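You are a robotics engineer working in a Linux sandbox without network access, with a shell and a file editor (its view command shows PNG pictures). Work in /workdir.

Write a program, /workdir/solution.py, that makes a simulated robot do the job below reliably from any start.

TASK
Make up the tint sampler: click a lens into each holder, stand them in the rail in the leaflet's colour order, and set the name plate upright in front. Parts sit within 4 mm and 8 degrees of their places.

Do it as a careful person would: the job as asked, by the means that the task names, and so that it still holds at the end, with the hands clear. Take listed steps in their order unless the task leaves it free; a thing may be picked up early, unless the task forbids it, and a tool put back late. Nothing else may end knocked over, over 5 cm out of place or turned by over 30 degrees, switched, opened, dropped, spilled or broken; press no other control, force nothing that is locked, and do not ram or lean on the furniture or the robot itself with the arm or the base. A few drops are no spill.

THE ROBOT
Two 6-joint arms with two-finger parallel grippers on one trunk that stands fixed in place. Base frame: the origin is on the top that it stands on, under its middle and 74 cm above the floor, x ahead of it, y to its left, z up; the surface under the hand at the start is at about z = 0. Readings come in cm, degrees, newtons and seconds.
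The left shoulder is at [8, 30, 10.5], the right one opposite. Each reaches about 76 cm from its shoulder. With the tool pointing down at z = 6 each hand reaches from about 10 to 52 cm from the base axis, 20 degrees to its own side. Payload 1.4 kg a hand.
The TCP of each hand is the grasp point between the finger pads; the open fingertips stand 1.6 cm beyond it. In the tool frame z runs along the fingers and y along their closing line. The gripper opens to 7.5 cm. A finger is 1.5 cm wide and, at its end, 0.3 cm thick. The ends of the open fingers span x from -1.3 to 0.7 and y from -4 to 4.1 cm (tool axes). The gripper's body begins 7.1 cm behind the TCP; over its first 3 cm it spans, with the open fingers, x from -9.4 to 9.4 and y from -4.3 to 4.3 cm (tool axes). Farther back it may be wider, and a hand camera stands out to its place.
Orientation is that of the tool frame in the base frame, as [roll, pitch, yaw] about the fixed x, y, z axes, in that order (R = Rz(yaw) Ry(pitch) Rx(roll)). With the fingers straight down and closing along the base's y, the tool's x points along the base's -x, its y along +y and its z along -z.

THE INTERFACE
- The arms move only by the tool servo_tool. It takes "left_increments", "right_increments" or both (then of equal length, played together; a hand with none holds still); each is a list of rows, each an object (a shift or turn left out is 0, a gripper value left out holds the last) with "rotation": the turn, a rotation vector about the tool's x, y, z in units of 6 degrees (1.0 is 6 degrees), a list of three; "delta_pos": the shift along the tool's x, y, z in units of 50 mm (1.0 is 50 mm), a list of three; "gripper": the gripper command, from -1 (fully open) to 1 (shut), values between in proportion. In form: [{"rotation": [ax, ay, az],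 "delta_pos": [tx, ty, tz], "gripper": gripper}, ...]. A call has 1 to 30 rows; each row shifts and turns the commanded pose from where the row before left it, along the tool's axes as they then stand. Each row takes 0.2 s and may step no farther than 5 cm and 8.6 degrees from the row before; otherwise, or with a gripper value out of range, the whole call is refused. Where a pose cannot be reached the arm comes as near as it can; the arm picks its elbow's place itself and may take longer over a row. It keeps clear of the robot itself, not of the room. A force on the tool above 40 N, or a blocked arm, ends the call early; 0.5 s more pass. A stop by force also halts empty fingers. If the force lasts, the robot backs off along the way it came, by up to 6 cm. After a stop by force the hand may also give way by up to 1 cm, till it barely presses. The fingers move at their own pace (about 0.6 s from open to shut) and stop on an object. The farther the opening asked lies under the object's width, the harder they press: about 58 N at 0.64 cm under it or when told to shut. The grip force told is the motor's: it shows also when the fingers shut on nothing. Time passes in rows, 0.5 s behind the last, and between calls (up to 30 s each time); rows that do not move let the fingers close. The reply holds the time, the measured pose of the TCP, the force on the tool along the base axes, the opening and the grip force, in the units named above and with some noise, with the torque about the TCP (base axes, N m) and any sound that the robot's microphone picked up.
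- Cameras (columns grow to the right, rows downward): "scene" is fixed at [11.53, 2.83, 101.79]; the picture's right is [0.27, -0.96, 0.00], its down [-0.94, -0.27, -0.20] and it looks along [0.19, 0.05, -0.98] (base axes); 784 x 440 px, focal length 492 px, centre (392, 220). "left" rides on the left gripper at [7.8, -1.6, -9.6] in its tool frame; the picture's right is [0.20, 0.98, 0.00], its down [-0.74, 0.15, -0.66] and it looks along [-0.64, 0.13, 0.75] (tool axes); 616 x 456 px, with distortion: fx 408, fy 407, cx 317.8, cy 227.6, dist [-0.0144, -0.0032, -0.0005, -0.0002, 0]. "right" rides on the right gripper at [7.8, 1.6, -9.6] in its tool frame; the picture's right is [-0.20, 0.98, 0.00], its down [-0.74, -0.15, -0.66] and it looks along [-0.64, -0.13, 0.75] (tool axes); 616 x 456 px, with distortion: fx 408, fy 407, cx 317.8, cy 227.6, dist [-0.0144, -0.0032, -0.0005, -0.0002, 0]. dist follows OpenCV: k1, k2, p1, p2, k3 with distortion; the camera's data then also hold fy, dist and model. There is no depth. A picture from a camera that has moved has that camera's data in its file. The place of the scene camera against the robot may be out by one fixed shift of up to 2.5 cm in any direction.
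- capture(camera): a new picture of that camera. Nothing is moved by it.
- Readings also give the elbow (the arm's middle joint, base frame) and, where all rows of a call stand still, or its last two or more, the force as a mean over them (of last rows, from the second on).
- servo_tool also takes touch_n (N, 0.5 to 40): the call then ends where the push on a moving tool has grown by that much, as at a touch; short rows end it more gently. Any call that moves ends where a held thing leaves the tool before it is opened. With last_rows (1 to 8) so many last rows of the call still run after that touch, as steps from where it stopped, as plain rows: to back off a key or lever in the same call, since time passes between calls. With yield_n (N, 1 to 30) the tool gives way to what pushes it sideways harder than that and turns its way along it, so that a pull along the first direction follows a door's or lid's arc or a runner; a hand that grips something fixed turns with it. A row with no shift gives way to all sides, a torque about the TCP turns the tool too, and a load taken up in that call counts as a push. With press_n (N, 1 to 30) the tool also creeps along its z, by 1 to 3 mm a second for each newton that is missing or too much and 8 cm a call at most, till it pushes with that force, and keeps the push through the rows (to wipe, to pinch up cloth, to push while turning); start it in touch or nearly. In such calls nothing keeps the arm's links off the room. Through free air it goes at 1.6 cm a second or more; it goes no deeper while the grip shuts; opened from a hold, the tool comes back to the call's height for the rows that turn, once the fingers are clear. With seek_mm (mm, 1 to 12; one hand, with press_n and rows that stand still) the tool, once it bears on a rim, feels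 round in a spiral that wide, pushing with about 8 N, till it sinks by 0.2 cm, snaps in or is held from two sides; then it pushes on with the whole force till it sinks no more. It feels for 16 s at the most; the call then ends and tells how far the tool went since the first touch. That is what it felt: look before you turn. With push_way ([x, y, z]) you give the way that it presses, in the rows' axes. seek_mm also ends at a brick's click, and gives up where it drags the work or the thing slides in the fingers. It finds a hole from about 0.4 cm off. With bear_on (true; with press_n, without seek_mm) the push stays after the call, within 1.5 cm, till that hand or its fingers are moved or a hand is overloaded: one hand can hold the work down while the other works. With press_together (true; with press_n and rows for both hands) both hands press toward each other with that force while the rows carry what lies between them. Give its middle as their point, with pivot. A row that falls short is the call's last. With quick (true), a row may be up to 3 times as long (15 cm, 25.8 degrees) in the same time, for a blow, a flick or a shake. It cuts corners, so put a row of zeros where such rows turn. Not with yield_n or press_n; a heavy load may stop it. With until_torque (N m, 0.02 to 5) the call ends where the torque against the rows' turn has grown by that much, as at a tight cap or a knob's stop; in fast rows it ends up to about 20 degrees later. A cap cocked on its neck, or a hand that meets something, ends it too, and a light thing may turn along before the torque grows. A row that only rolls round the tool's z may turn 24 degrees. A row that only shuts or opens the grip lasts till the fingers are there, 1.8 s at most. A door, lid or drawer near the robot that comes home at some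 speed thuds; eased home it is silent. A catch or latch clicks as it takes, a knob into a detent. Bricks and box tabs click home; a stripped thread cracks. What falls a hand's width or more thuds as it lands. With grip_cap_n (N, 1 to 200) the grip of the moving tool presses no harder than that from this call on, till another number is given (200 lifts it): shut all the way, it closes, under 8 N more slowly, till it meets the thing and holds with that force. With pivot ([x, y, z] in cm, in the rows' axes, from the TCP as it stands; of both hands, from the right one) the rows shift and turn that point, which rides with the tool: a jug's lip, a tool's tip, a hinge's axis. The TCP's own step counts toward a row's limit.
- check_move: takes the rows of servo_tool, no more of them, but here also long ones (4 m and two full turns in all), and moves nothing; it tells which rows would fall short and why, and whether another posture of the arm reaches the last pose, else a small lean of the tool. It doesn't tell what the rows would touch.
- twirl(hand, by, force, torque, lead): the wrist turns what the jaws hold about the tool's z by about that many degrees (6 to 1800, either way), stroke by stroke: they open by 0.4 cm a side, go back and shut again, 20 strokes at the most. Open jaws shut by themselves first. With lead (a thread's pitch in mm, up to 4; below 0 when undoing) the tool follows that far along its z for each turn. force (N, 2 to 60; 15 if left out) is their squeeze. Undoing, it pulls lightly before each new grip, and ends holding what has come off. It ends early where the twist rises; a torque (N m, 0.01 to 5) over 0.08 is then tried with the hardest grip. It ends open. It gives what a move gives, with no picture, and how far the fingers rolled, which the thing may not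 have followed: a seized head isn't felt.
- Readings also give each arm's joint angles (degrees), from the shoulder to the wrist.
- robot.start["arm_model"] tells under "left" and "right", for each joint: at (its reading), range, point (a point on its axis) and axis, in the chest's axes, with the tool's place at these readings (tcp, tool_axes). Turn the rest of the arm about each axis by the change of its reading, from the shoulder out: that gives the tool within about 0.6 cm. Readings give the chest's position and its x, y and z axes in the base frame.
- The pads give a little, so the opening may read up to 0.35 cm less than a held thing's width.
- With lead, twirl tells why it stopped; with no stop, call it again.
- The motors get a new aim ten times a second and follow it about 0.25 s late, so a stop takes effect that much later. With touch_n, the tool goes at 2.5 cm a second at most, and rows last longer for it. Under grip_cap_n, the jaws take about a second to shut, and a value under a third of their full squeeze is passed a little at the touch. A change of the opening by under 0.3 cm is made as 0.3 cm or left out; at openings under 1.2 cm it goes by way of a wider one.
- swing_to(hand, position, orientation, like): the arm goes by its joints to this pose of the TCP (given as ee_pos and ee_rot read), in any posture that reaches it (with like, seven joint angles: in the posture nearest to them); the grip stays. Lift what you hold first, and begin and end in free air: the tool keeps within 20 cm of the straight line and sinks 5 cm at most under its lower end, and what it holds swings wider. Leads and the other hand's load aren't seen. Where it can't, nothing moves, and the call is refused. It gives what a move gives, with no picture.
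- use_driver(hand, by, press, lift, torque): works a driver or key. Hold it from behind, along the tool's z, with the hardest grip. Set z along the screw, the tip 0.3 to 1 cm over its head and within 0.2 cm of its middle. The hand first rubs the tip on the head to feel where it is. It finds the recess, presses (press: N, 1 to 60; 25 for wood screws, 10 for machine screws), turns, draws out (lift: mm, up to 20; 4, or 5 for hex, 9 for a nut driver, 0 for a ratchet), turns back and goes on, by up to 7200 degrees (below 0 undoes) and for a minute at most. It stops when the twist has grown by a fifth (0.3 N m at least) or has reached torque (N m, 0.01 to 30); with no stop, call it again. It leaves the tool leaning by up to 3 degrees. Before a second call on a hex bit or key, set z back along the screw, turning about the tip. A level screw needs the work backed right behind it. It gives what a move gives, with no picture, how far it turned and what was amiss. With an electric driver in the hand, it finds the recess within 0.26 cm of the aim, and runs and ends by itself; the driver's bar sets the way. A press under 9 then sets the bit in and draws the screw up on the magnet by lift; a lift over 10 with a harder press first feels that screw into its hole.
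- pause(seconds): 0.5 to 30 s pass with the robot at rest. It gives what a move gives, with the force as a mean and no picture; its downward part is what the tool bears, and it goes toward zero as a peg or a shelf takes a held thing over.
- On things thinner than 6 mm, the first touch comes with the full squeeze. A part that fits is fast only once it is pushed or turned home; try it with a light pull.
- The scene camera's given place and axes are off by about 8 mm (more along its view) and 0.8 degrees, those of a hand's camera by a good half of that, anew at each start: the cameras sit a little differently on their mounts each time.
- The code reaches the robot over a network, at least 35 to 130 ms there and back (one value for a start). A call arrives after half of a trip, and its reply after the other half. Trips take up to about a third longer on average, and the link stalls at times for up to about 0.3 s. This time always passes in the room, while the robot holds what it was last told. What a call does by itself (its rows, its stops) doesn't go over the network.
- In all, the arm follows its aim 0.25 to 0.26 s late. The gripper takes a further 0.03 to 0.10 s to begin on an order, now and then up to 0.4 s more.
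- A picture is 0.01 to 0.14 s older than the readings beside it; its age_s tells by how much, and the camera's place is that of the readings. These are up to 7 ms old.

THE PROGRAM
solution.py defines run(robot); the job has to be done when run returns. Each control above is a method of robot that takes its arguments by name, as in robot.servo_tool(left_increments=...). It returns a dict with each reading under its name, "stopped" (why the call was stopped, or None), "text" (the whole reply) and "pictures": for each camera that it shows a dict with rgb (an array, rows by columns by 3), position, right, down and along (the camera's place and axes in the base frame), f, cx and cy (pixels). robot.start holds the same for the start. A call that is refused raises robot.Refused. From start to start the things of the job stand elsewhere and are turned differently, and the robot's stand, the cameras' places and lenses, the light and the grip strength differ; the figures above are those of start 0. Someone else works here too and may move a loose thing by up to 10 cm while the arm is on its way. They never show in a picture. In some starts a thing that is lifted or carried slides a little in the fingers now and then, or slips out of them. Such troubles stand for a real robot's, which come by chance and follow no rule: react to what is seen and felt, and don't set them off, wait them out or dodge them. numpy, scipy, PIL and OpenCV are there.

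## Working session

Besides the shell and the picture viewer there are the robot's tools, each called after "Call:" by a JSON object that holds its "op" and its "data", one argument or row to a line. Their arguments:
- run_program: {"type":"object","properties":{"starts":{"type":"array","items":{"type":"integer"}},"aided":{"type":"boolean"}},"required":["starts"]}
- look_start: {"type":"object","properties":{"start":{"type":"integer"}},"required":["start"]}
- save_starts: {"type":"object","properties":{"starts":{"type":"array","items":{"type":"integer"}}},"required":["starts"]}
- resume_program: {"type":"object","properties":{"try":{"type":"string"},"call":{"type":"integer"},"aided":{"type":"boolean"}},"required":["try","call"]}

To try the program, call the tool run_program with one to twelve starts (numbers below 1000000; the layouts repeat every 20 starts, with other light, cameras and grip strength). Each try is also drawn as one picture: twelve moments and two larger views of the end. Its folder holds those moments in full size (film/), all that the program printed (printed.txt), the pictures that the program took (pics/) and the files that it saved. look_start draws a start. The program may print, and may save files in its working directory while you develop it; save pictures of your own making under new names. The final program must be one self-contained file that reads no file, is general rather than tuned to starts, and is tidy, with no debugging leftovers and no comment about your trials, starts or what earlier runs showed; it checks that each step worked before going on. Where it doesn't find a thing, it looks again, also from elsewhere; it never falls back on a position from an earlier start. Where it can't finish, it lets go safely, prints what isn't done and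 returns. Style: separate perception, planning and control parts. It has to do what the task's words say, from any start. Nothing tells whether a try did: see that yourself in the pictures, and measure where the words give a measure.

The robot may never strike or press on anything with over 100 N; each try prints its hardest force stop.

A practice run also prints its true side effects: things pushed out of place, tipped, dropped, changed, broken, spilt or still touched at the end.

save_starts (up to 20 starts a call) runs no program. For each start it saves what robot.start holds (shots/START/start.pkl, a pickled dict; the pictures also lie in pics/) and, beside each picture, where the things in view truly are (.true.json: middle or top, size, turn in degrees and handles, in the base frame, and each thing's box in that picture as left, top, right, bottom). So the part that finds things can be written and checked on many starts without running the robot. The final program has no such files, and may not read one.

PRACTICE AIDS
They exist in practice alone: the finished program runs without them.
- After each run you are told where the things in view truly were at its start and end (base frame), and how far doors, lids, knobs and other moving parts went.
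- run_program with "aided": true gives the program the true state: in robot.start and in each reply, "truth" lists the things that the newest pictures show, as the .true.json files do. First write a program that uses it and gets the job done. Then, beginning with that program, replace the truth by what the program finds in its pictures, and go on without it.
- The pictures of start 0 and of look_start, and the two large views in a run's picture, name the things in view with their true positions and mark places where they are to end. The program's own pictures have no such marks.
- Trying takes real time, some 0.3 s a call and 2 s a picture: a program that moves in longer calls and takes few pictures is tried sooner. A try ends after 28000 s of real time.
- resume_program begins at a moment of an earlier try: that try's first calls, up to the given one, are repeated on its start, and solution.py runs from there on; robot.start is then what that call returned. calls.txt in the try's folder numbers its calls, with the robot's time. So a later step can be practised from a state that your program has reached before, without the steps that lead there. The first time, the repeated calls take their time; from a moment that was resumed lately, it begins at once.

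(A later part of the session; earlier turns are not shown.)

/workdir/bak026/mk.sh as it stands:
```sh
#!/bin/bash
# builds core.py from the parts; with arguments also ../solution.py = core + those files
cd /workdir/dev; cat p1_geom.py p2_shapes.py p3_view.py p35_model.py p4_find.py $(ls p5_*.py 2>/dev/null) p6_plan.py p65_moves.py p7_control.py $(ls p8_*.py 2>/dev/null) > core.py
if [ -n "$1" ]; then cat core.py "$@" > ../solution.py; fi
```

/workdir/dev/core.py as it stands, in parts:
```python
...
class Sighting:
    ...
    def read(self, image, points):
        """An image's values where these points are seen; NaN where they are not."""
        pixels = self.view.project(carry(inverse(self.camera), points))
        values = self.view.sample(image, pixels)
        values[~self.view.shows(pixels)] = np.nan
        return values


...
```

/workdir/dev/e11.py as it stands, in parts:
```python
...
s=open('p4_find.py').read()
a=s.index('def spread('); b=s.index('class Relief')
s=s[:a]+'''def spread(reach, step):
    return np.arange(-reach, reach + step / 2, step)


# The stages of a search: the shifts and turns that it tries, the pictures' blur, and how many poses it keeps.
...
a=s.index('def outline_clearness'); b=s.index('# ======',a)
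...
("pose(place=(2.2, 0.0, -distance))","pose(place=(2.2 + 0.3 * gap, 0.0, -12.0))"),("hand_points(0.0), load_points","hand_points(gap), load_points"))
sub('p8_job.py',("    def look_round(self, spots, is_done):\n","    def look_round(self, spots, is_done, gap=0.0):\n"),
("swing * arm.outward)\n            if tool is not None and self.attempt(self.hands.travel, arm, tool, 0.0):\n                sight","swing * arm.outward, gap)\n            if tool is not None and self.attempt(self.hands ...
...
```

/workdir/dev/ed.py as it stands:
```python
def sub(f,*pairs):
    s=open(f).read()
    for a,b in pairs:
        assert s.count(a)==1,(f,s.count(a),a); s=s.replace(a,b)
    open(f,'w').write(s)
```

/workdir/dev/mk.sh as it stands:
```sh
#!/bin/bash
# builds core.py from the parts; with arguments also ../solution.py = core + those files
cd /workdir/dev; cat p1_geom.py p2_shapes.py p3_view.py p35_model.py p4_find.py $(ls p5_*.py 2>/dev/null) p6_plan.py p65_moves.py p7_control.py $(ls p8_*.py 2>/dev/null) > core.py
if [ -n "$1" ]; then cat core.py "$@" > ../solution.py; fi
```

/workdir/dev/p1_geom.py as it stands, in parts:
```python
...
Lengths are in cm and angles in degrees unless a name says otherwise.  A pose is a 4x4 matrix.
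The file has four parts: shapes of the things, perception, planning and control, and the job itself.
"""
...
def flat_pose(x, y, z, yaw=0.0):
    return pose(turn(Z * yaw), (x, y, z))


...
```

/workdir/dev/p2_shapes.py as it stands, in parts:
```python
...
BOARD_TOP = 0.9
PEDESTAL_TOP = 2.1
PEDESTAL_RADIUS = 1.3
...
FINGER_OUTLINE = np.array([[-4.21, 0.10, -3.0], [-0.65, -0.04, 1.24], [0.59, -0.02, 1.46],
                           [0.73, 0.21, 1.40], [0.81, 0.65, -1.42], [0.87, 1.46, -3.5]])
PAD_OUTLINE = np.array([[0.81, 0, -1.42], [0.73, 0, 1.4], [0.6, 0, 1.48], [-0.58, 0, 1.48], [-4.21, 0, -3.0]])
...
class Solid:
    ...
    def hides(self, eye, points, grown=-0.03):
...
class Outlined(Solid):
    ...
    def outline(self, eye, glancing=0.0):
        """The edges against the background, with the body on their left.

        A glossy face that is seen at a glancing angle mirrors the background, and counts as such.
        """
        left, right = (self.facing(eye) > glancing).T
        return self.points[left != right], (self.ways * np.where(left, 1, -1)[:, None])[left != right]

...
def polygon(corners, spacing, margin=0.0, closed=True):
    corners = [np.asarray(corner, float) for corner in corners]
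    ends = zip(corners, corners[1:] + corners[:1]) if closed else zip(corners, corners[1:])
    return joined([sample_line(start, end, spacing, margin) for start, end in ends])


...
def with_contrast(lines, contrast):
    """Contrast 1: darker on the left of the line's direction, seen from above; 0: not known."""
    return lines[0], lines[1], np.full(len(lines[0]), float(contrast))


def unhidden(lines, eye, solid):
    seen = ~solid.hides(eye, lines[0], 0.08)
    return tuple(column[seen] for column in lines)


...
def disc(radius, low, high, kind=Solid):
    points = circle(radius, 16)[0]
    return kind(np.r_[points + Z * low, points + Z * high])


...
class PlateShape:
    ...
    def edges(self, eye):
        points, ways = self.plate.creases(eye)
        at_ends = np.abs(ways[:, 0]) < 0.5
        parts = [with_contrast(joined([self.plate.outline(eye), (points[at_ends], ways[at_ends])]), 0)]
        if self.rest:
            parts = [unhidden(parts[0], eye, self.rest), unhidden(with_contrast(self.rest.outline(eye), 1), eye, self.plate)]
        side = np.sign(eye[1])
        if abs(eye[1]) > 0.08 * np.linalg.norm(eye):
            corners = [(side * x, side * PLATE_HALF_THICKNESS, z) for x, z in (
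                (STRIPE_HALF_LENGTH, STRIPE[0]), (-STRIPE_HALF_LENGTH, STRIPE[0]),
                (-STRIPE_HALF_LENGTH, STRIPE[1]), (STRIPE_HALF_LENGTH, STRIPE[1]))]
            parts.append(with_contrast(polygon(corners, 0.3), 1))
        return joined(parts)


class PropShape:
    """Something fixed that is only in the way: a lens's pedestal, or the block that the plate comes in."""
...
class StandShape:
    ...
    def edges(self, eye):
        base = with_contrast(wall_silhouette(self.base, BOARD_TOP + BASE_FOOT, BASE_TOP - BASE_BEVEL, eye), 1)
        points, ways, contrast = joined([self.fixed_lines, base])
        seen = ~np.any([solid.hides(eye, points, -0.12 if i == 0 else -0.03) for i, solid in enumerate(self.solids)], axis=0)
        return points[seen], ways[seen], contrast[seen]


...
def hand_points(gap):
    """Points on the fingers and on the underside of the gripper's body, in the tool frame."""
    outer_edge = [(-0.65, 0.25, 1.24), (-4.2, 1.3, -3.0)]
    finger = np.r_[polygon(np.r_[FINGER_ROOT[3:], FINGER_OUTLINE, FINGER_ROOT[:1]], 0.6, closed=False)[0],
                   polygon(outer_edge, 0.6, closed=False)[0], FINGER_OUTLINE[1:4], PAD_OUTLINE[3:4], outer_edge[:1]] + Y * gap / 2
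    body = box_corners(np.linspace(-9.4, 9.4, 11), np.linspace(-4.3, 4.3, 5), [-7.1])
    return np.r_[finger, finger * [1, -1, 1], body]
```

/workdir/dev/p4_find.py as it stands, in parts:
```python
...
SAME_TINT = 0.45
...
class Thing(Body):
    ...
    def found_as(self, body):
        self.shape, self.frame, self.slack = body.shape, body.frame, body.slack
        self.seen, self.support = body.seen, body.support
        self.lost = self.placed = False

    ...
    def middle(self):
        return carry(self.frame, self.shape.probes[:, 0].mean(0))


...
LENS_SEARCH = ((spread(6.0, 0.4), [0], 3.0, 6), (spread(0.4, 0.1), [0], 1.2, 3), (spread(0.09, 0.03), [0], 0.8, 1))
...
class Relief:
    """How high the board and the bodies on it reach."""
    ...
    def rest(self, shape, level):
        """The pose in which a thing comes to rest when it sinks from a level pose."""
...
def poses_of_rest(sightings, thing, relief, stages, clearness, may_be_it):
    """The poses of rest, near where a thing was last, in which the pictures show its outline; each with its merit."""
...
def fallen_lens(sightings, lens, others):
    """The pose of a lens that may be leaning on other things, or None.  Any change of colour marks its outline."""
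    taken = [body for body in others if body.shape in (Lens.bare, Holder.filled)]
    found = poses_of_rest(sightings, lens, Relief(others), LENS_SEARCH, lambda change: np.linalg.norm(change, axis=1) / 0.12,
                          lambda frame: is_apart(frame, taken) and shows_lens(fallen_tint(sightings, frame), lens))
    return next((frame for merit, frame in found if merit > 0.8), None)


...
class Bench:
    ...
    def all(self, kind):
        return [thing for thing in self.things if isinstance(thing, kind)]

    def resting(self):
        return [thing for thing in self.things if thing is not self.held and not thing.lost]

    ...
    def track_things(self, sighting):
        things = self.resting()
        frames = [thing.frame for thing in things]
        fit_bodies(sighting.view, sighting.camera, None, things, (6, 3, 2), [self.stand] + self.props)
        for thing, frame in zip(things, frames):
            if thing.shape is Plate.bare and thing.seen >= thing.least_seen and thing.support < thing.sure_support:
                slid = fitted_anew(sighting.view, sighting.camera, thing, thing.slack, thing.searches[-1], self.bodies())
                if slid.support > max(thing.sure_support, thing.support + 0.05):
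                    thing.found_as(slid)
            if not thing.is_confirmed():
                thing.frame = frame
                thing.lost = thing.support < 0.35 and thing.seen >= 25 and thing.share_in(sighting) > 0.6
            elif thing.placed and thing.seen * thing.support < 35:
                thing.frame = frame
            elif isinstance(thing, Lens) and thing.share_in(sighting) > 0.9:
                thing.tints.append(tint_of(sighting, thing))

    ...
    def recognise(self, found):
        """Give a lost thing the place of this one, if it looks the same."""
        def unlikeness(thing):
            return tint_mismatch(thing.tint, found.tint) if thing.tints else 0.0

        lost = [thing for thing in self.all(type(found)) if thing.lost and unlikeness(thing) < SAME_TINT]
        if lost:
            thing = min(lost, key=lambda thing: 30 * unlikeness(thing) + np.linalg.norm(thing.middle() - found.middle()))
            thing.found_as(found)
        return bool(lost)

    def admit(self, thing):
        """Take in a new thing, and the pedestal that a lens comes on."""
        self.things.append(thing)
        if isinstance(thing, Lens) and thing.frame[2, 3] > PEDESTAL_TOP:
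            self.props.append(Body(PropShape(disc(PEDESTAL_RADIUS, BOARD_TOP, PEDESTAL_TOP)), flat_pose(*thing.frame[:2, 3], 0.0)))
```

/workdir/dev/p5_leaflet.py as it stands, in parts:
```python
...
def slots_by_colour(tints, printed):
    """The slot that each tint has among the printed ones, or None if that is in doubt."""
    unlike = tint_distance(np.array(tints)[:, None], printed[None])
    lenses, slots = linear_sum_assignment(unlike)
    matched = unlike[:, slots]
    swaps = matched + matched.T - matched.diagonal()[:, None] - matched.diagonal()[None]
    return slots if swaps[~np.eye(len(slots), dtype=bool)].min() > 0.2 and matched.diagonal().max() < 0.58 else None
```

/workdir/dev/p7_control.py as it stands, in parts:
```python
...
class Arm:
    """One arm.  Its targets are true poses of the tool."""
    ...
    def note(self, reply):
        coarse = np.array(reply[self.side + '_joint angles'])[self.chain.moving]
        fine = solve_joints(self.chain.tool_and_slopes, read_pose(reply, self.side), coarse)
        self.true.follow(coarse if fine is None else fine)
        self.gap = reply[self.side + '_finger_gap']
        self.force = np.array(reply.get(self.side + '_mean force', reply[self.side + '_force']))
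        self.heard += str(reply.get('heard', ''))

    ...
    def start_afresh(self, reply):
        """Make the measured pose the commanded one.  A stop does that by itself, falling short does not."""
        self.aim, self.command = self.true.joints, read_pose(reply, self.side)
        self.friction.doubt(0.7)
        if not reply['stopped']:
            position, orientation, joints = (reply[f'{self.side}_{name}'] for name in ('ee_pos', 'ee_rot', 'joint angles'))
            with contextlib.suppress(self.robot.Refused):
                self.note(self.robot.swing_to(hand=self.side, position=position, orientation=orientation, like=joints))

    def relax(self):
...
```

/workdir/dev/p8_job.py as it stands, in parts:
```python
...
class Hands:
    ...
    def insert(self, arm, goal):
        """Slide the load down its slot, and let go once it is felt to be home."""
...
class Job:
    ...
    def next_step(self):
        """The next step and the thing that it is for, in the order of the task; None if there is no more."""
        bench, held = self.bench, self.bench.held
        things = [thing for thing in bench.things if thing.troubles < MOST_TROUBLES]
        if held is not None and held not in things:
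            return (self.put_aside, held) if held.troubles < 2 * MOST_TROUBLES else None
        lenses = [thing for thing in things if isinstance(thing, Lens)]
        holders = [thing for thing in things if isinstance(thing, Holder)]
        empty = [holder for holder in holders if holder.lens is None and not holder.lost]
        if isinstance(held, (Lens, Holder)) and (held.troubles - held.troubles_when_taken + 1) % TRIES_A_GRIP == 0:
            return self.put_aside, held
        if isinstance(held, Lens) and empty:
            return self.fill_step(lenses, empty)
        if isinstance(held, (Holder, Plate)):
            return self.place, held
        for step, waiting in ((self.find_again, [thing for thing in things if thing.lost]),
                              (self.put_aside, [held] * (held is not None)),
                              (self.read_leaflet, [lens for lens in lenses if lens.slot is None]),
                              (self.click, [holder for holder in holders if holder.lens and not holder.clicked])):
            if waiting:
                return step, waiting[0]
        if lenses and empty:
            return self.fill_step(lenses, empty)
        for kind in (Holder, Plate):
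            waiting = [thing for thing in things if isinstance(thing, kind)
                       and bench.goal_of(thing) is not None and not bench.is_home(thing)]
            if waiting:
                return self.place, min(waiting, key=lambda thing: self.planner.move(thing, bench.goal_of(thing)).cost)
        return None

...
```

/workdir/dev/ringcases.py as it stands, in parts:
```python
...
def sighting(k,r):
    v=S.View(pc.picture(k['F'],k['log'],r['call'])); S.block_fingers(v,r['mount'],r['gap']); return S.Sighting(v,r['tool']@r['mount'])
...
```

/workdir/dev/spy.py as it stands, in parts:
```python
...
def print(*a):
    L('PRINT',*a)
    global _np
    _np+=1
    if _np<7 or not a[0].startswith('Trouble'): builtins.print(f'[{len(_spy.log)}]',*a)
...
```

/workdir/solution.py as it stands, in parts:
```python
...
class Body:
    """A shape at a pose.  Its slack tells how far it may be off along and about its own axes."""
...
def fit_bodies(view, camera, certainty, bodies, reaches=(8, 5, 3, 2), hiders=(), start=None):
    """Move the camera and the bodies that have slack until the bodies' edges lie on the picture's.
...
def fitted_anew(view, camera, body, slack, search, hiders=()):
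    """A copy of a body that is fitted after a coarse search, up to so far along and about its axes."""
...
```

```bash
cd /workdir/dev; cat p35_model.py; ./mk.sh; awk 'length>120{print FILENAME": "FNR": "length}' p*_*.py
python3 - <<'E'
import ast,re,collections
src=open('core.py').read(); t=ast.parse(src)
names=collections.Counter(re.findall(r'[A-Za-z_][A-Za-z_0-9]*',src))
defs=set()
for n in ast.walk(t):
    if isinstance(n,(ast.FunctionDef,ast.ClassDef)): defs.add(n.name)
    elif isinstance(n,ast.Name) and isinstance(n.ctx,ast.Store): defs.add(n.id)
    elif isinstance(n,ast.Attribute) and isinstance(n.ctx,ast.Store): defs.add(n.attr)
    elif isinstance(n,ast.alias): defs.add(n.asname or n.name)
print('once:',[d for d in defs if names[d]==1])
# unused locals/args
for f in ast.walk(t):
    if isinstance(f,ast.FunctionDef):
        st={n.id for n in ast.walk(f) if isinstance(n,ast.Name) and isinstance(n.ctx,ast.Store)}|{a.arg for a in f.args.args}
        ld={n.id for n in ast.walk(f) if isinstance(n,ast.Name) and isinstance(n.ctx,ast.Load)}
        u=st-ld-{'_','self'}
        if u: print(f.name,u)
sa={n.attr for n in ast.walk(t) if isinstance(n,ast.Attribute) and isinstance(n.ctx,ast.Store)}
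la={n.attr for n in ast.walk(t) if isinstance(n,ast.Attribute) and isinstance(n.ctx,ast.Load)}
print('attrs never read',sa-la)
E
```

```text
# ======================================================================================
# Perception: where the arms truly are
# ======================================================================================

class Chain:
    """An arm's kinematics as its motors read them."""

    def __init__(self, start, side):
        model = start['arm_model'][side]
        chest = pose(np.array(start['chest axes']).T, start['chest position'])
        self.moving = [i for i, (low, high) in enumerate(model['range']) if high > low]
        self.home = np.array(model['at'])[self.moving]
        self.limits = np.array(model['range'])[self.moving]
        self.points = carry(chest, np.array(model['point'])[self.moving])
        self.axes = unit(np.array(model['axis'])[self.moving] @ chest[:3, :3].T)
        self.tool = chest @ pose(Rotation.from_matrix(np.array(model['tool_axes']).T).as_matrix(), model['tcp'])
        self.shoulder = self.points[0] * [1, 1, 0]

    def forward(self, joints):
        """The tool's pose, and each joint's axis and a point on it."""
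        link, axes, points = np.eye(4), [], []
        for point, axis, angle in zip(self.points, self.axes, joints - self.home):
            axes.append(link[:3, :3] @ axis)
            points.append(carry(link, point))
            rotation = turn(axis * angle)
            link = link @ pose(rotation, point - rotation @ point)
        return link @ self.tool, np.array(axes), np.array(points)

    def tool_and_slopes(self, joints):
        """The tool's pose, and its nudge for a degree of each joint."""
        tool, axes, points = self.forward(joints)
        return tool, nudges_by_turns(tool, axes, points)

    def weight_torques(self, joints):
        """Roughly what the arm's own weight asks of each joint, in N m."""
        tool, axes, points = self.forward(joints)
        masses = ((2, (points[1] + points[2]) / 2, 1.2), (3, (points[2] + points[3]) / 2, 1.0),
                  (4, points[4], 0.5), (6, carry(tool, (1.0, 0.0, -9.0)), 0.9))
        torques = np.zeros(6)
        for bearers, place, kg in masses:
            lever = place - points[:bearers]
            torques[:bearers] += 0.0981 * kg * (axes[:bearers, 1] * lever[:, 0] - axes[:bearers, 0] * lever[:, 1])
        return torques

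    def margin(self, joints):
        return float(np.minimum(joints - self.limits[:, 0], self.limits[:, 1] - joints).min())


def nudges_by_turns(frame, axes, points):
    """The nudge of a frame (one column each) for a turn of one degree about each axis."""
    shifts = np.radians(np.cross(axes, frame[:3, 3] - points))
    return np.r_[(shifts @ frame[:3, :3]).T, (axes @ frame[:3, :3]).T]


def passed_on(offset):
    """The matrix that turns a frame's nudge into that of a frame fixed to it at this offset."""
    slides = np.r_[offset[:3, :3].T, np.zeros((3, 3))]
    return np.c_[slides, nudges_by_turns(offset, np.eye(3), np.zeros((3, 3)))]


def solve_joints(tool_and_slopes, target, joints):
    """Joint angles that put the tool at the target, or None."""
    weights = np.array([1, 1, 1, 0.35, 0.35, 0.35])
    for _ in range(30):
        tool, slopes = tool_and_slopes(joints)
        error = step_between(tool, target) * weights
        if np.abs(error).max() < 0.002:
            return joints
        slopes = slopes * weights[:, None]
        change = np.linalg.solve(slopes.T @ slopes + 1e-4 * np.eye(6), slopes.T @ error)
        joints = joints + change * min(1.0, 25 / np.abs(change).max())
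    return None


class TrueArm:
    """A Kalman estimate, fed by the hand's camera, of how the arm differs from its readings."""

    OFFSET, SAG, BACKLASH, LOCAL, BASE, TOOL = (slice(i, i + 6) for i in range(0, 36, 6))
    LOCAL_SPREAD = np.array([0.06, 0.06, 0.06, 0.12, 0.12, 0.1])
    LOCAL_RANGE = 40.0
    PLAY = 0.17
    GIVE = np.array([0.0, 0.1, 0.05, 0.5, 0.5, 0.0])  # degrees a N m
    PICTURE_NOISE = np.array([0.015, 0.015, 0.02, 0.05, 0.05, 0.05])

    def __init__(self, chain, mount):
        self.chain = chain
        self.mount = mount
        self.joints = chain.home
        self.foot = pose(place=chain.shoulder)
        self.play = np.zeros(6)
        self.state = np.zeros(36)
        self.state[self.SAG] = self.GIVE
        self.state[self.BACKLASH] = (-0.16, -0.03, -0.01, -0.05, -0.08, -0.05)
        spread = np.r_[[1.5, 1.5, 2.0, 2.5, 2.5, 2.0], [0.01, 0.15, 0.2, 0.6, 0.6, 0.3], [0.04] * 6,
                       self.LOCAL_SPREAD, [1.2, 1.2, 1.0, 0.7, 1.0, 1.0], [0.15, 0.15, 0.15, 0.4, 0.4, 0.4]]
        self.covariance = np.diag(spread ** 2)
        self.correct(chain.tool @ mount, np.diag(np.array([1.0, 1.0, 0.8, 5.0, 5.0, 5.0]) ** -2.0))

    def refer_to(self, frame):
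        """From now on give all poses in this frame, whose place is known only roughly."""
        self.foot = inverse(frame) @ self.foot
        self.covariance[self.BASE, self.BASE] += np.diag([2.0, 2.0, 0.0, 0.0, 0.0, 3.0]) ** 2

    def follow(self, joints):
        """Take note that the motors have turned to these angles."""
        moved = joints - self.joints
        self.play = np.clip(self.play + moved / self.PLAY, -1, 1)
        self.joints = joints
        keep = np.ones(len(self.state))
        keep[self.LOCAL] = np.exp(-np.linalg.norm(moved) / self.LOCAL_RANGE)
        self.state *= keep
        self.covariance *= np.outer(keep, keep)
        self.covariance[self.LOCAL, self.LOCAL] += np.diag((1 - keep[self.LOCAL] ** 2) * self.LOCAL_SPREAD ** 2)

    def motor_angles(self, joints):
        """The motors' angles for these joint angles, once the gears' play is taken up."""
        way = np.clip((joints - self.joints) / 0.02 + self.play, -1, 1)
        return joints - self.state[self.BACKLASH] * (way - self.play)

    def tool_and_slopes(self, joints):
        state = self.state
        true_joints = (joints + state[self.OFFSET] + state[self.LOCAL] + state[self.BACKLASH] * self.play
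                       + state[self.SAG] * self.chain.weight_torques(joints))
        tool, slopes = self.chain.tool_and_slopes(true_joints)
        on_foot = shifted(tool, -self.chain.shoulder)
        return nudged(nudged(self.foot, state[self.BASE]) @ on_foot, state[self.TOOL]), slopes

    def tool(self):
        return self.tool_and_slopes(self.joints)[0]

    def camera(self):
        return self.tool() @ self.mount

    def camera_slopes(self):
        tool, by_joints = self.tool_and_slopes(self.joints)
        by_base = passed_on(inverse(self.foot) @ tool)
        return passed_on(self.mount) @ np.c_[by_joints, by_joints * self.chain.weight_torques(self.joints),
                                             by_joints * self.play, by_joints, by_base, np.eye(6)]

    def camera_covariance(self):
        slopes = self.camera_slopes()
        return slopes @ self.covariance @ slopes.T + np.diag(self.PICTURE_NOISE ** 2)

    def correct(self, camera, information):
        """Learn from a measured pose of the camera."""
        noise = np.linalg.inv(information + 1e-4 * np.eye(6)) + np.diag(self.PICTURE_NOISE ** 2)
        surprise = step_between(self.camera(), camera)
        self.covariance *= np.clip(surprise @ np.linalg.solve(self.camera_covariance() + noise, surprise) / 30, 1, 4)
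        before = self.state.copy()
        for _ in range(3):
            slopes = self.camera_slopes()
            gain = self.covariance @ slopes.T @ np.linalg.inv(slopes @ self.covariance @ slopes.T + noise)
            self.state = before + gain @ (step_between(self.camera(), camera) + slopes @ (self.state - before))
        rest = np.eye(len(before)) - gain @ slopes
        self.covariance = rest @ self.covariance @ rest.T + gain @ noise @ gain.T
p2_shapes.py: 292: 125
p2_shapes.py: 377: 125
p2_shapes.py: 406: 130
p4_find.py: 364: 125
p4_find.py: 509: 121
p4_find.py: 563: 121
p4_find.py: 571: 131
p7_control.py: 135: 123
once: ['run']
slots_by_colour {'lenses'}
edges {'eye'}
attrs never read {'force'}
```

```bash
cd /workdir/dev; cat spy.py; cat ed.py; grep -n "spread(" p*_*.py
```

```text
import pickle,builtins,time
np.set_printoptions(precision=2,suppress=True,linewidth=200)
_np=0; _f=None; _job=None; _spy=None; _rec=[]
def L(*a):
    global _f
    _f=_f or open("log.txt","w"); builtins.print(f'[{len(_spy.log) if _spy else 0}]',*a,file=_f,flush=True)
def print(*a):
    L('PRINT',*a)
    global _np
    _np+=1
    if _np<7 or not a[0].startswith('Trouble'): builtins.print(f'[{len(_spy.log)}]',*a)
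class Spy:
    def __init__(s,r): s.r=r; s.start=r.start; s.log=[]; s.Refused=r.Refused
    def __getattr__(s,n):
        f=getattr(s.r,n)
        def g(**k):
            o=f(**k); p=dict(o)
            if n=='capture': p['pictures']={c:{a:b for a,b in d.items() if a!='rgb'} for c,d in o['pictures'].items()}
            s.log.append((n,k,p))
            if o.get('stopped') or o.get('heard'): L('REPLY',o.get('stopped'),o.get('heard'))
            return o
        return g
def _d(x):
    if isinstance(x,Thing): return f'{x.name}{x.slot if not getattr(x,"lens",None) else x.lens.slot}@{x.frame[:3,3]}/{yaw_of(x.frame):.0f}'
    if isinstance(x,Arm): return x.side
    if isinstance(x,Move) and x.arm: return f'move({x.arm.side} {x.cost:.1f} pitch {"-" if x.grip is None else round(np.degrees(np.arcsin(-x.grip[2,0])))})'
    if isinstance(x,np.ndarray) and x.shape==(4,4): return f'{x[:3,3]}/{yaw_of(x):.0f}'
    return '' if callable(x) else str(x)
def _wrap(cls,name,after=None,before=True):
    f=getattr(cls,name)
    def g(s,*a,**k):
        if before: L(name.upper(),*map(_d,a))
        r=f(s,*a,**k)
        if after:
            try: after(s,r,*a,**k)
            except Exception as e: L('SPYERR',name,repr(e))
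        return r
    setattr(cls,name,g)
_wrap(Job,'carry_out'); _wrap(Job,'inspect',lambda s,r,*a:a or [L(' final',_d(t),t.placed and step_between(s.bench.goal_of(t),t.frame),t.lost) for t in s.bench.things]+[L(' stand',_d(s.bench.stand.frame))],False)
_wrap(Hands,'push',lambda s,r,a,g:L(' short',round(r,2)),False)
for _n in ('push_home','pick_up','set_down','lay_in','click','rescue','insert','recover','park'): _wrap(Hands,_n)
_wrap(Bench,'search_slot',lambda s,r,g,t:L('  slot search',_d(t),t.lost,step_between(s.goal_of(t),t.frame),round(t.support,2),t.seen),False)
_wrap(Bench,'search_fallen',lambda s,r,g,t:L(' fallen',r,len(g),_d(t),tilt_to(t.frame[:3,2])),False); _wrap(Hands,'close_on',lambda s,r,a,t,f,*g:(f[2,3]<2.25 if isinstance(t,Lens) else f[2,2]<0.999) and L(' closed',a.gap,a.load.frame[:3,3],turn_of(a.load.frame[:3,:3]@DOWN)),False)
_wrap(Job,'find_again'); _wrap(Bench,'admit'); _wrap(Job,'read_leaflet',lambda s,r,_:L('slots',[_d(l) for l in s.bench.all(Lens)]))
_wrap(Bench,'recognise',lambda s,r,t:L(' recognise',_d(t),round(t.support,2),t.tints,r) if r or not s.missing(type(t)) else 0,False)
_wrap(Bench,'first_look',lambda s,r,a:L('first',a.side,r),False)
_wrap(Arm,'find_own_camera',lambda s,r:L('mount',s.side,r),False)
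_settle=Arm.settle
def _settle2(s,t,tol=FINE,*a):
    n=len(_spy.log); e=step_between(s.tool(),t); _settle(s,t,tol,*a)
    if len(_spy.log)>n: L(' settled',tol[0],'from',e[:3],'in',len(_spy.log)-n,'to',round(np.abs(step_between(s.tool(),t)/tol).max(),1))
Arm.settle=_settle2
_slide=Arm.slide
def _slide2(s,t,*a,**k):
    _slide(s,t,*a,**k); H=_job.hands; b=H.bench
    if b.held is not None and b.goal_of(b.held) is not None and np.linalg.norm(H.foot_in_slot(s))<4.5: L('  foot',H.foot_in_slot(s),'err',step_between(t,s.tool()),'F',s.force)
Arm.slide=_slide2
_init=Job.__init__
def _init2(s,r):
    global _job
    _init(s,r); _job=s
Job.__init__=_init2
_wrap(Arm,'press',lambda s,r,t,p,f:L(' press',round(np.linalg.norm(f)),'force',s.force,'off',carry(s.tool(),p)-carry(t,p),s.heard[-10:] if np.linalg.norm(f)>10 else ''),False)
_wrap(Hands,'let_go',lambda s,r,a:L(' let go',_d(r),'' if s.bench.goal_of(r) is None else step_between(s.bench.goal_of(r),r.frame)),False)
_wrap(Hands,'confirm',lambda s,r,a,t:L('  confirmed',_d(t),round(t.support,2),t.seen,step_between(s.bench.goal_of(t),t.frame) if t.placed else '',tint_of(r,t) if getattr(t,'lens',None) and t.frame[2,3]<2 else ''),False)
_look=Bench.look
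def _look2(s,arm):
    T=arm.tool(); ld=arm.load and arm.load.frame; st=[(t.name,t.frame,t.lost,t is s.held) for t in s.things]; cov=arm.true.camera_covariance()
    r=_look(s,arm)
    L('  look',arm.side,'FAILED' if r is None else step_between(T,arm.tool()),*(['load',step_between(ld,arm.load.frame),round(arm.load.support,2),round(arm.gap,2)] if arm.load else []),'stand',s.stand.frame[:2,3],round(yaw_of(s.stand.frame),2),round(s.stand.support,2),s.stand.seen,*['LOST '+_d(t) for t in s.things if t.lost])
    for t in s.things:
        if r is not None and t.placed and t.seen>=15: L('     placed',_d(t),step_between(s.goal_of(t),t.frame),round(t.support,2),t.seen)
    _rec.append(dict(stand=s.stand.frame,ok=r is not None,call=len(_spy.log),side=arm.side,before=T,tool=arm.tool(),cov=cov,mount=arm.true.mount,gap=arm.gap,load0=ld,load=arm.load and arm.load.frame,held=s.held and s.held.name,things0=st,things=[(t.name,t.frame,t.lost,t is s.held,getattr(t,'lens',None) is not None,t.support,t.seen) for t in s.things],props=[(p.shape.solids[0].corners,p.frame) for p in s.props]))
    return r
Bench.look=_look2
_run=run
def run(robot):
    global _spy
    _spy=Spy(robot); t0=time.process_time()
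    try: _run(_spy)
    finally:
        L('cpu',round(time.process_time()-t0)); pickle.dump((robot.start,_spy.log),open('log.pkl','wb')); pickle.dump(_rec,open('looks.pkl','wb'))
_fia=fit_in_all
def fit_in_all(g,sh,f,h):
    r=_fia(g,sh,f,h); L('   candidate',r[0],round(r[1],2),_d(r[2]),tilt_to(r[2][:3,2]),step_between(f,r[2])); return r
def sub(f,*pairs):
    s=open(f).read()
    for a,b in pairs:
        assert s.count(a)==1,(f,s.count(a),a); s=s.replace(a,b)
    open(f,'w').write(s)
p4_find.py:270:def spread(reach, step):
p4_find.py:275:LENS_SEARCH = ((spread(6.0, 0.4), [0], 3.0, 6), (spread(0.4, 0.1), [0], 1.2, 3), (spread(0.09, 0.03), [0], 0.8, 1))
p4_find.py:276:HOLDER_SEARCH = ((spread(6.0, 0.4), spread(24, 12), 3.5, 6), (spread(0.4, 0.2), spread(45, 3), 2.5, 4))
```

```bash
cd /workdir/dev; rm -rf ../bak032; mkdir ../bak032; cp p*_*.py spy.py ../bak032/; python3 - <<'E'
from ed import sub
sub('p1_geom.py',
('The file has four parts: shapes of the things, perception, planning and control, and the job itself.',
 'The parts are, in this order: geometry, the shapes of the things, perception, planning, control, and the job.'))
sub('p2_shapes.py',
("""            parts = [unhidden(parts[0], eye, self.rest), unhidden(with_contrast(self.rest.outline(eye), 1), eye, self.plate)]
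""","""            parts = [unhidden(parts[0], eye, self.rest),
                     unhidden(with_contrast(self.rest.outline(eye), 1), eye, self.plate)]
"""),
("""        seen = ~np.any([solid.hides(eye, points, -0.12 if i == 0 else -0.03) for i, solid in enumerate(self.solids)], axis=0)
""","""        hidden = [self.solids[0].hides(eye, points, -0.12)] + [solid.hides(eye, points) for solid in self.solids[1:]]
        seen = ~np.any(hidden, axis=0)
"""),
("""                   polygon(outer_edge, 0.6, closed=False)[0], FINGER_OUTLINE[1:4], PAD_OUTLINE[3:4], outer_edge[:1]] + Y * gap / 2
""","""                   polygon(outer_edge, 0.6, closed=False)[0],
                   FINGER_OUTLINE[1:4], PAD_OUTLINE[3:4], outer_edge[:1]] + Y * gap / 2
"""))
sub('p4_find.py',
("def spread(reach, step):","def up_to(reach, step):"),
("""LENS_SEARCH = ((spread(6.0, 0.4), [0], 3.0, 6), (spread(0.4, 0.1), [0], 1.2, 3), (spread(0.09, 0.03), [0], 0.8, 1))
HOLDER_SEARCH = ((spread(6.0, 0.4), spread(24, 12), 3.5, 6), (spread(0.4, 0.2), spread(45, 3), 2.5, 4))""",
"""LENS_SEARCH = ((up_to(6.0, 0.4), [0], 3.0, 6), (up_to(0.4, 0.1), [0], 1.2, 3), (up_to(0.09, 0.03), [0], 0.8, 1))
HOLDER_SEARCH = ((up_to(6.0, 0.4), up_to(24, 12), 3.5, 6), (up_to(0.4, 0.2), up_to(45, 3), 2.5, 4))"""),
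("""    found = poses_of_rest(sightings, lens, Relief(others), LENS_SEARCH, lambda change: np.linalg.norm(change, axis=1) / 0.12,
""","""    found = poses_of_rest(sightings, lens, Relief(others), LENS_SEARCH,
                          lambda change: np.linalg.norm(change, axis=1) / 0.12,
"""),
("""        things = self.resting()
        frames = [thing.frame for thing in things]
        fit_bodies(sighting.view, sighting.camera, None, things, (6, 3, 2), [self.stand] + self.props)
""","""        view, camera, things = sighting.view, sighting.camera, self.resting()
        frames = [thing.frame for thing in things]
        fit_bodies(view, camera, None, things, (6, 3, 2), [self.stand] + self.props)
"""),
("slid = fitted_anew(sighting.view, sighting.camera, thing, thing.slack","slid = fitted_anew(view, camera, thing, thing.slack"),
("""        lost = [thing for thing in self.all(type(found)) if thing.lost and unlikeness(thing) < SAME_TINT]
        if lost:
            thing = min(lost, key=lambda thing: 30 * unlikeness(thing) + np.linalg.norm(thing.middle() - found.middle()))
            thing.found_as(found)
""","""        def remoteness(thing):
            return 30 * unlikeness(thing) + np.linalg.norm(thing.middle() - found.middle())

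        lost = [thing for thing in self.all(type(found)) if thing.lost and unlikeness(thing) < SAME_TINT]
        if lost:
            min(lost, key=remoteness).found_as(found)
"""),
("""            self.props.append(Body(PropShape(disc(PEDESTAL_RADIUS, BOARD_TOP, PEDESTAL_TOP)), flat_pose(*thing.frame[:2, 3], 0.0)))
""","""            pedestal = PropShape(disc(PEDESTAL_RADIUS, BOARD_TOP, PEDESTAL_TOP))
            self.props.append(Body(pedestal, flat_pose(*thing.frame[:2, 3], 0.0)))
"""))
sub('p5_leaflet.py',("    lenses, slots = linear_sum_assignment(unlike)\n","    slots = linear_sum_assignment(unlike)[1]\n"))
sub('p7_control.py',
("""            position, orientation, joints = (reply[f'{self.side}_{name}'] for name in ('ee_pos', 'ee_rot', 'joint angles'))
            with contextlib.suppress(self.robot.Refused):
                self.note(self.robot.swing_to(hand=self.side, position=position, orientation=orientation, like=joints))
""","""            place, angles, joints = (reply[f'{self.side}_{name}'] for name in ('ee_pos', 'ee_rot', 'joint angles'))
            with contextlib.suppress(self.robot.Refused):
                self.note(self.robot.swing_to(hand=self.side, position=place, orientation=angles, like=joints))
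"""),
("""        self.force = np.array(reply.get(self.side + '_mean force', reply[self.side + '_force']))
""",""))
sub('p8_job.py',("        if isinstance(held, Lens) and empty:\n","        if isinstance(held, Lens) and held.slot is not None and empty:\n"))
sub('spy.py',("_settle=Arm.settle\n","""_note=Arm.note
def _note2(s,r):
    _note(s,r); s.force=np.array(r.get(s.side+'_mean force',r[s.side+'_force']))
Arm.note=_note2
_settle=Arm.settle
"""))
E
./mk.sh /dev/null; awk 'length>120{print FILENAME": "FNR": "length}' ../solution.py; python3 -c "import sys; sys.path.insert(0,'/workdir'); import solution; print('ok')"; rm -rf /workdir/__pycache__; grep -n -i -E "start [0-9]|trial|earlier|debug|open\(|pickle|truth" ../solution.py
```

```text
ok
702:    trial = Body(body.shape, nudged(body.frame, coarse_nudge(view, camera, body, search, hiders)), slack)
704:        fit_bodies(view, camera, None, [trial], reaches, hiders)
705:    return trial
1119:        trials = [Body(body.shape, body.frame, body.slack) for body in bodies]
1120:        start = nudged(expected, coarse_shift(view, expected, trials, search, hiders, rolls)) if search else None
1122:        camera, information = fit_bodies(view, expected, certainty, trials, reaches, hiders, start)
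1123:        seen = np.array([body.seen for body in trials])
1124:        fitting = seen * [body.support for body in trials]
1125:        gone = np.argmax((seen - fitting) * [body.slack.any() and body.support < 0.4 for body in trials])
1126:        kept = (np.arange(len(trials)) != gone) | (gone == 0)
1471:            trial = fitted_anew(sighting.view, sighting.camera, home, 3 * slack, search, self.bodies())
1472:            if trial.seen >= 40 and trial.support > thing.support_in_slot:
1473:                thing.found_as(trial)
```

```bash
cd /workdir/dev; sed -i 's/\btrials\b/copies/g' p4_find.py; sed -i 's/\btrial\b/fitted/g' p3_view.py p4_find.py; ./mk.sh /dev/null; awk 'length>120{print FILENAME": "FNR": "length}' ../solution.py; grep -n "copies\|fitted\b" p4_find.py p3_view.py | cut -c1-170
```

```text
p4_find.py:188:        fitted, information = fit_bodies(view, camera, certainty, bodies, (20, 14, 12, 9, 6, 4, 3, 2), start=start)
p4_find.py:190:        fits.append((sum(body.seen * body.support for body in bodies) / max(seen, 1), seen, fitted, information))
p4_find.py:199:        copies = [Body(body.shape, body.frame, body.slack) for body in bodies]
p4_find.py:200:        start = nudged(expected, coarse_shift(view, expected, copies, search, hiders, rolls)) if search else None
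p4_find.py:202:        camera, information = fit_bodies(view, expected, certainty, copies, reaches, hiders, start)
p4_find.py:203:        seen = np.array([body.seen for body in copies])
p4_find.py:204:        fitting = seen * [body.support for body in copies]
p4_find.py:205:        gone = np.argmax((seen - fitting) * [body.slack.any() and body.support < 0.4 for body in copies])
p4_find.py:206:        kept = (np.arange(len(copies)) != gone) | (gone == 0)
p4_find.py:551:            fitted = fitted_anew(sighting.view, sighting.camera, home, 3 * slack, search, self.bodies())
p4_find.py:552:            if fitted.seen >= 40 and fitted.support > thing.support_in_slot:
p4_find.py:553:                thing.found_as(fitted)
p3_view.py:194:    """A copy of a body that is fitted after a coarse search, up to so far along and about its axes."""
p3_view.py:196:    fitted = Body(body.shape, nudged(body.frame, coarse_nudge(view, camera, body, search, hiders)), slack)
p3_view.py:198:        fit_bodies(view, camera, None, [fitted], reaches, hiders)
p3_view.py:199:    return fitted
```

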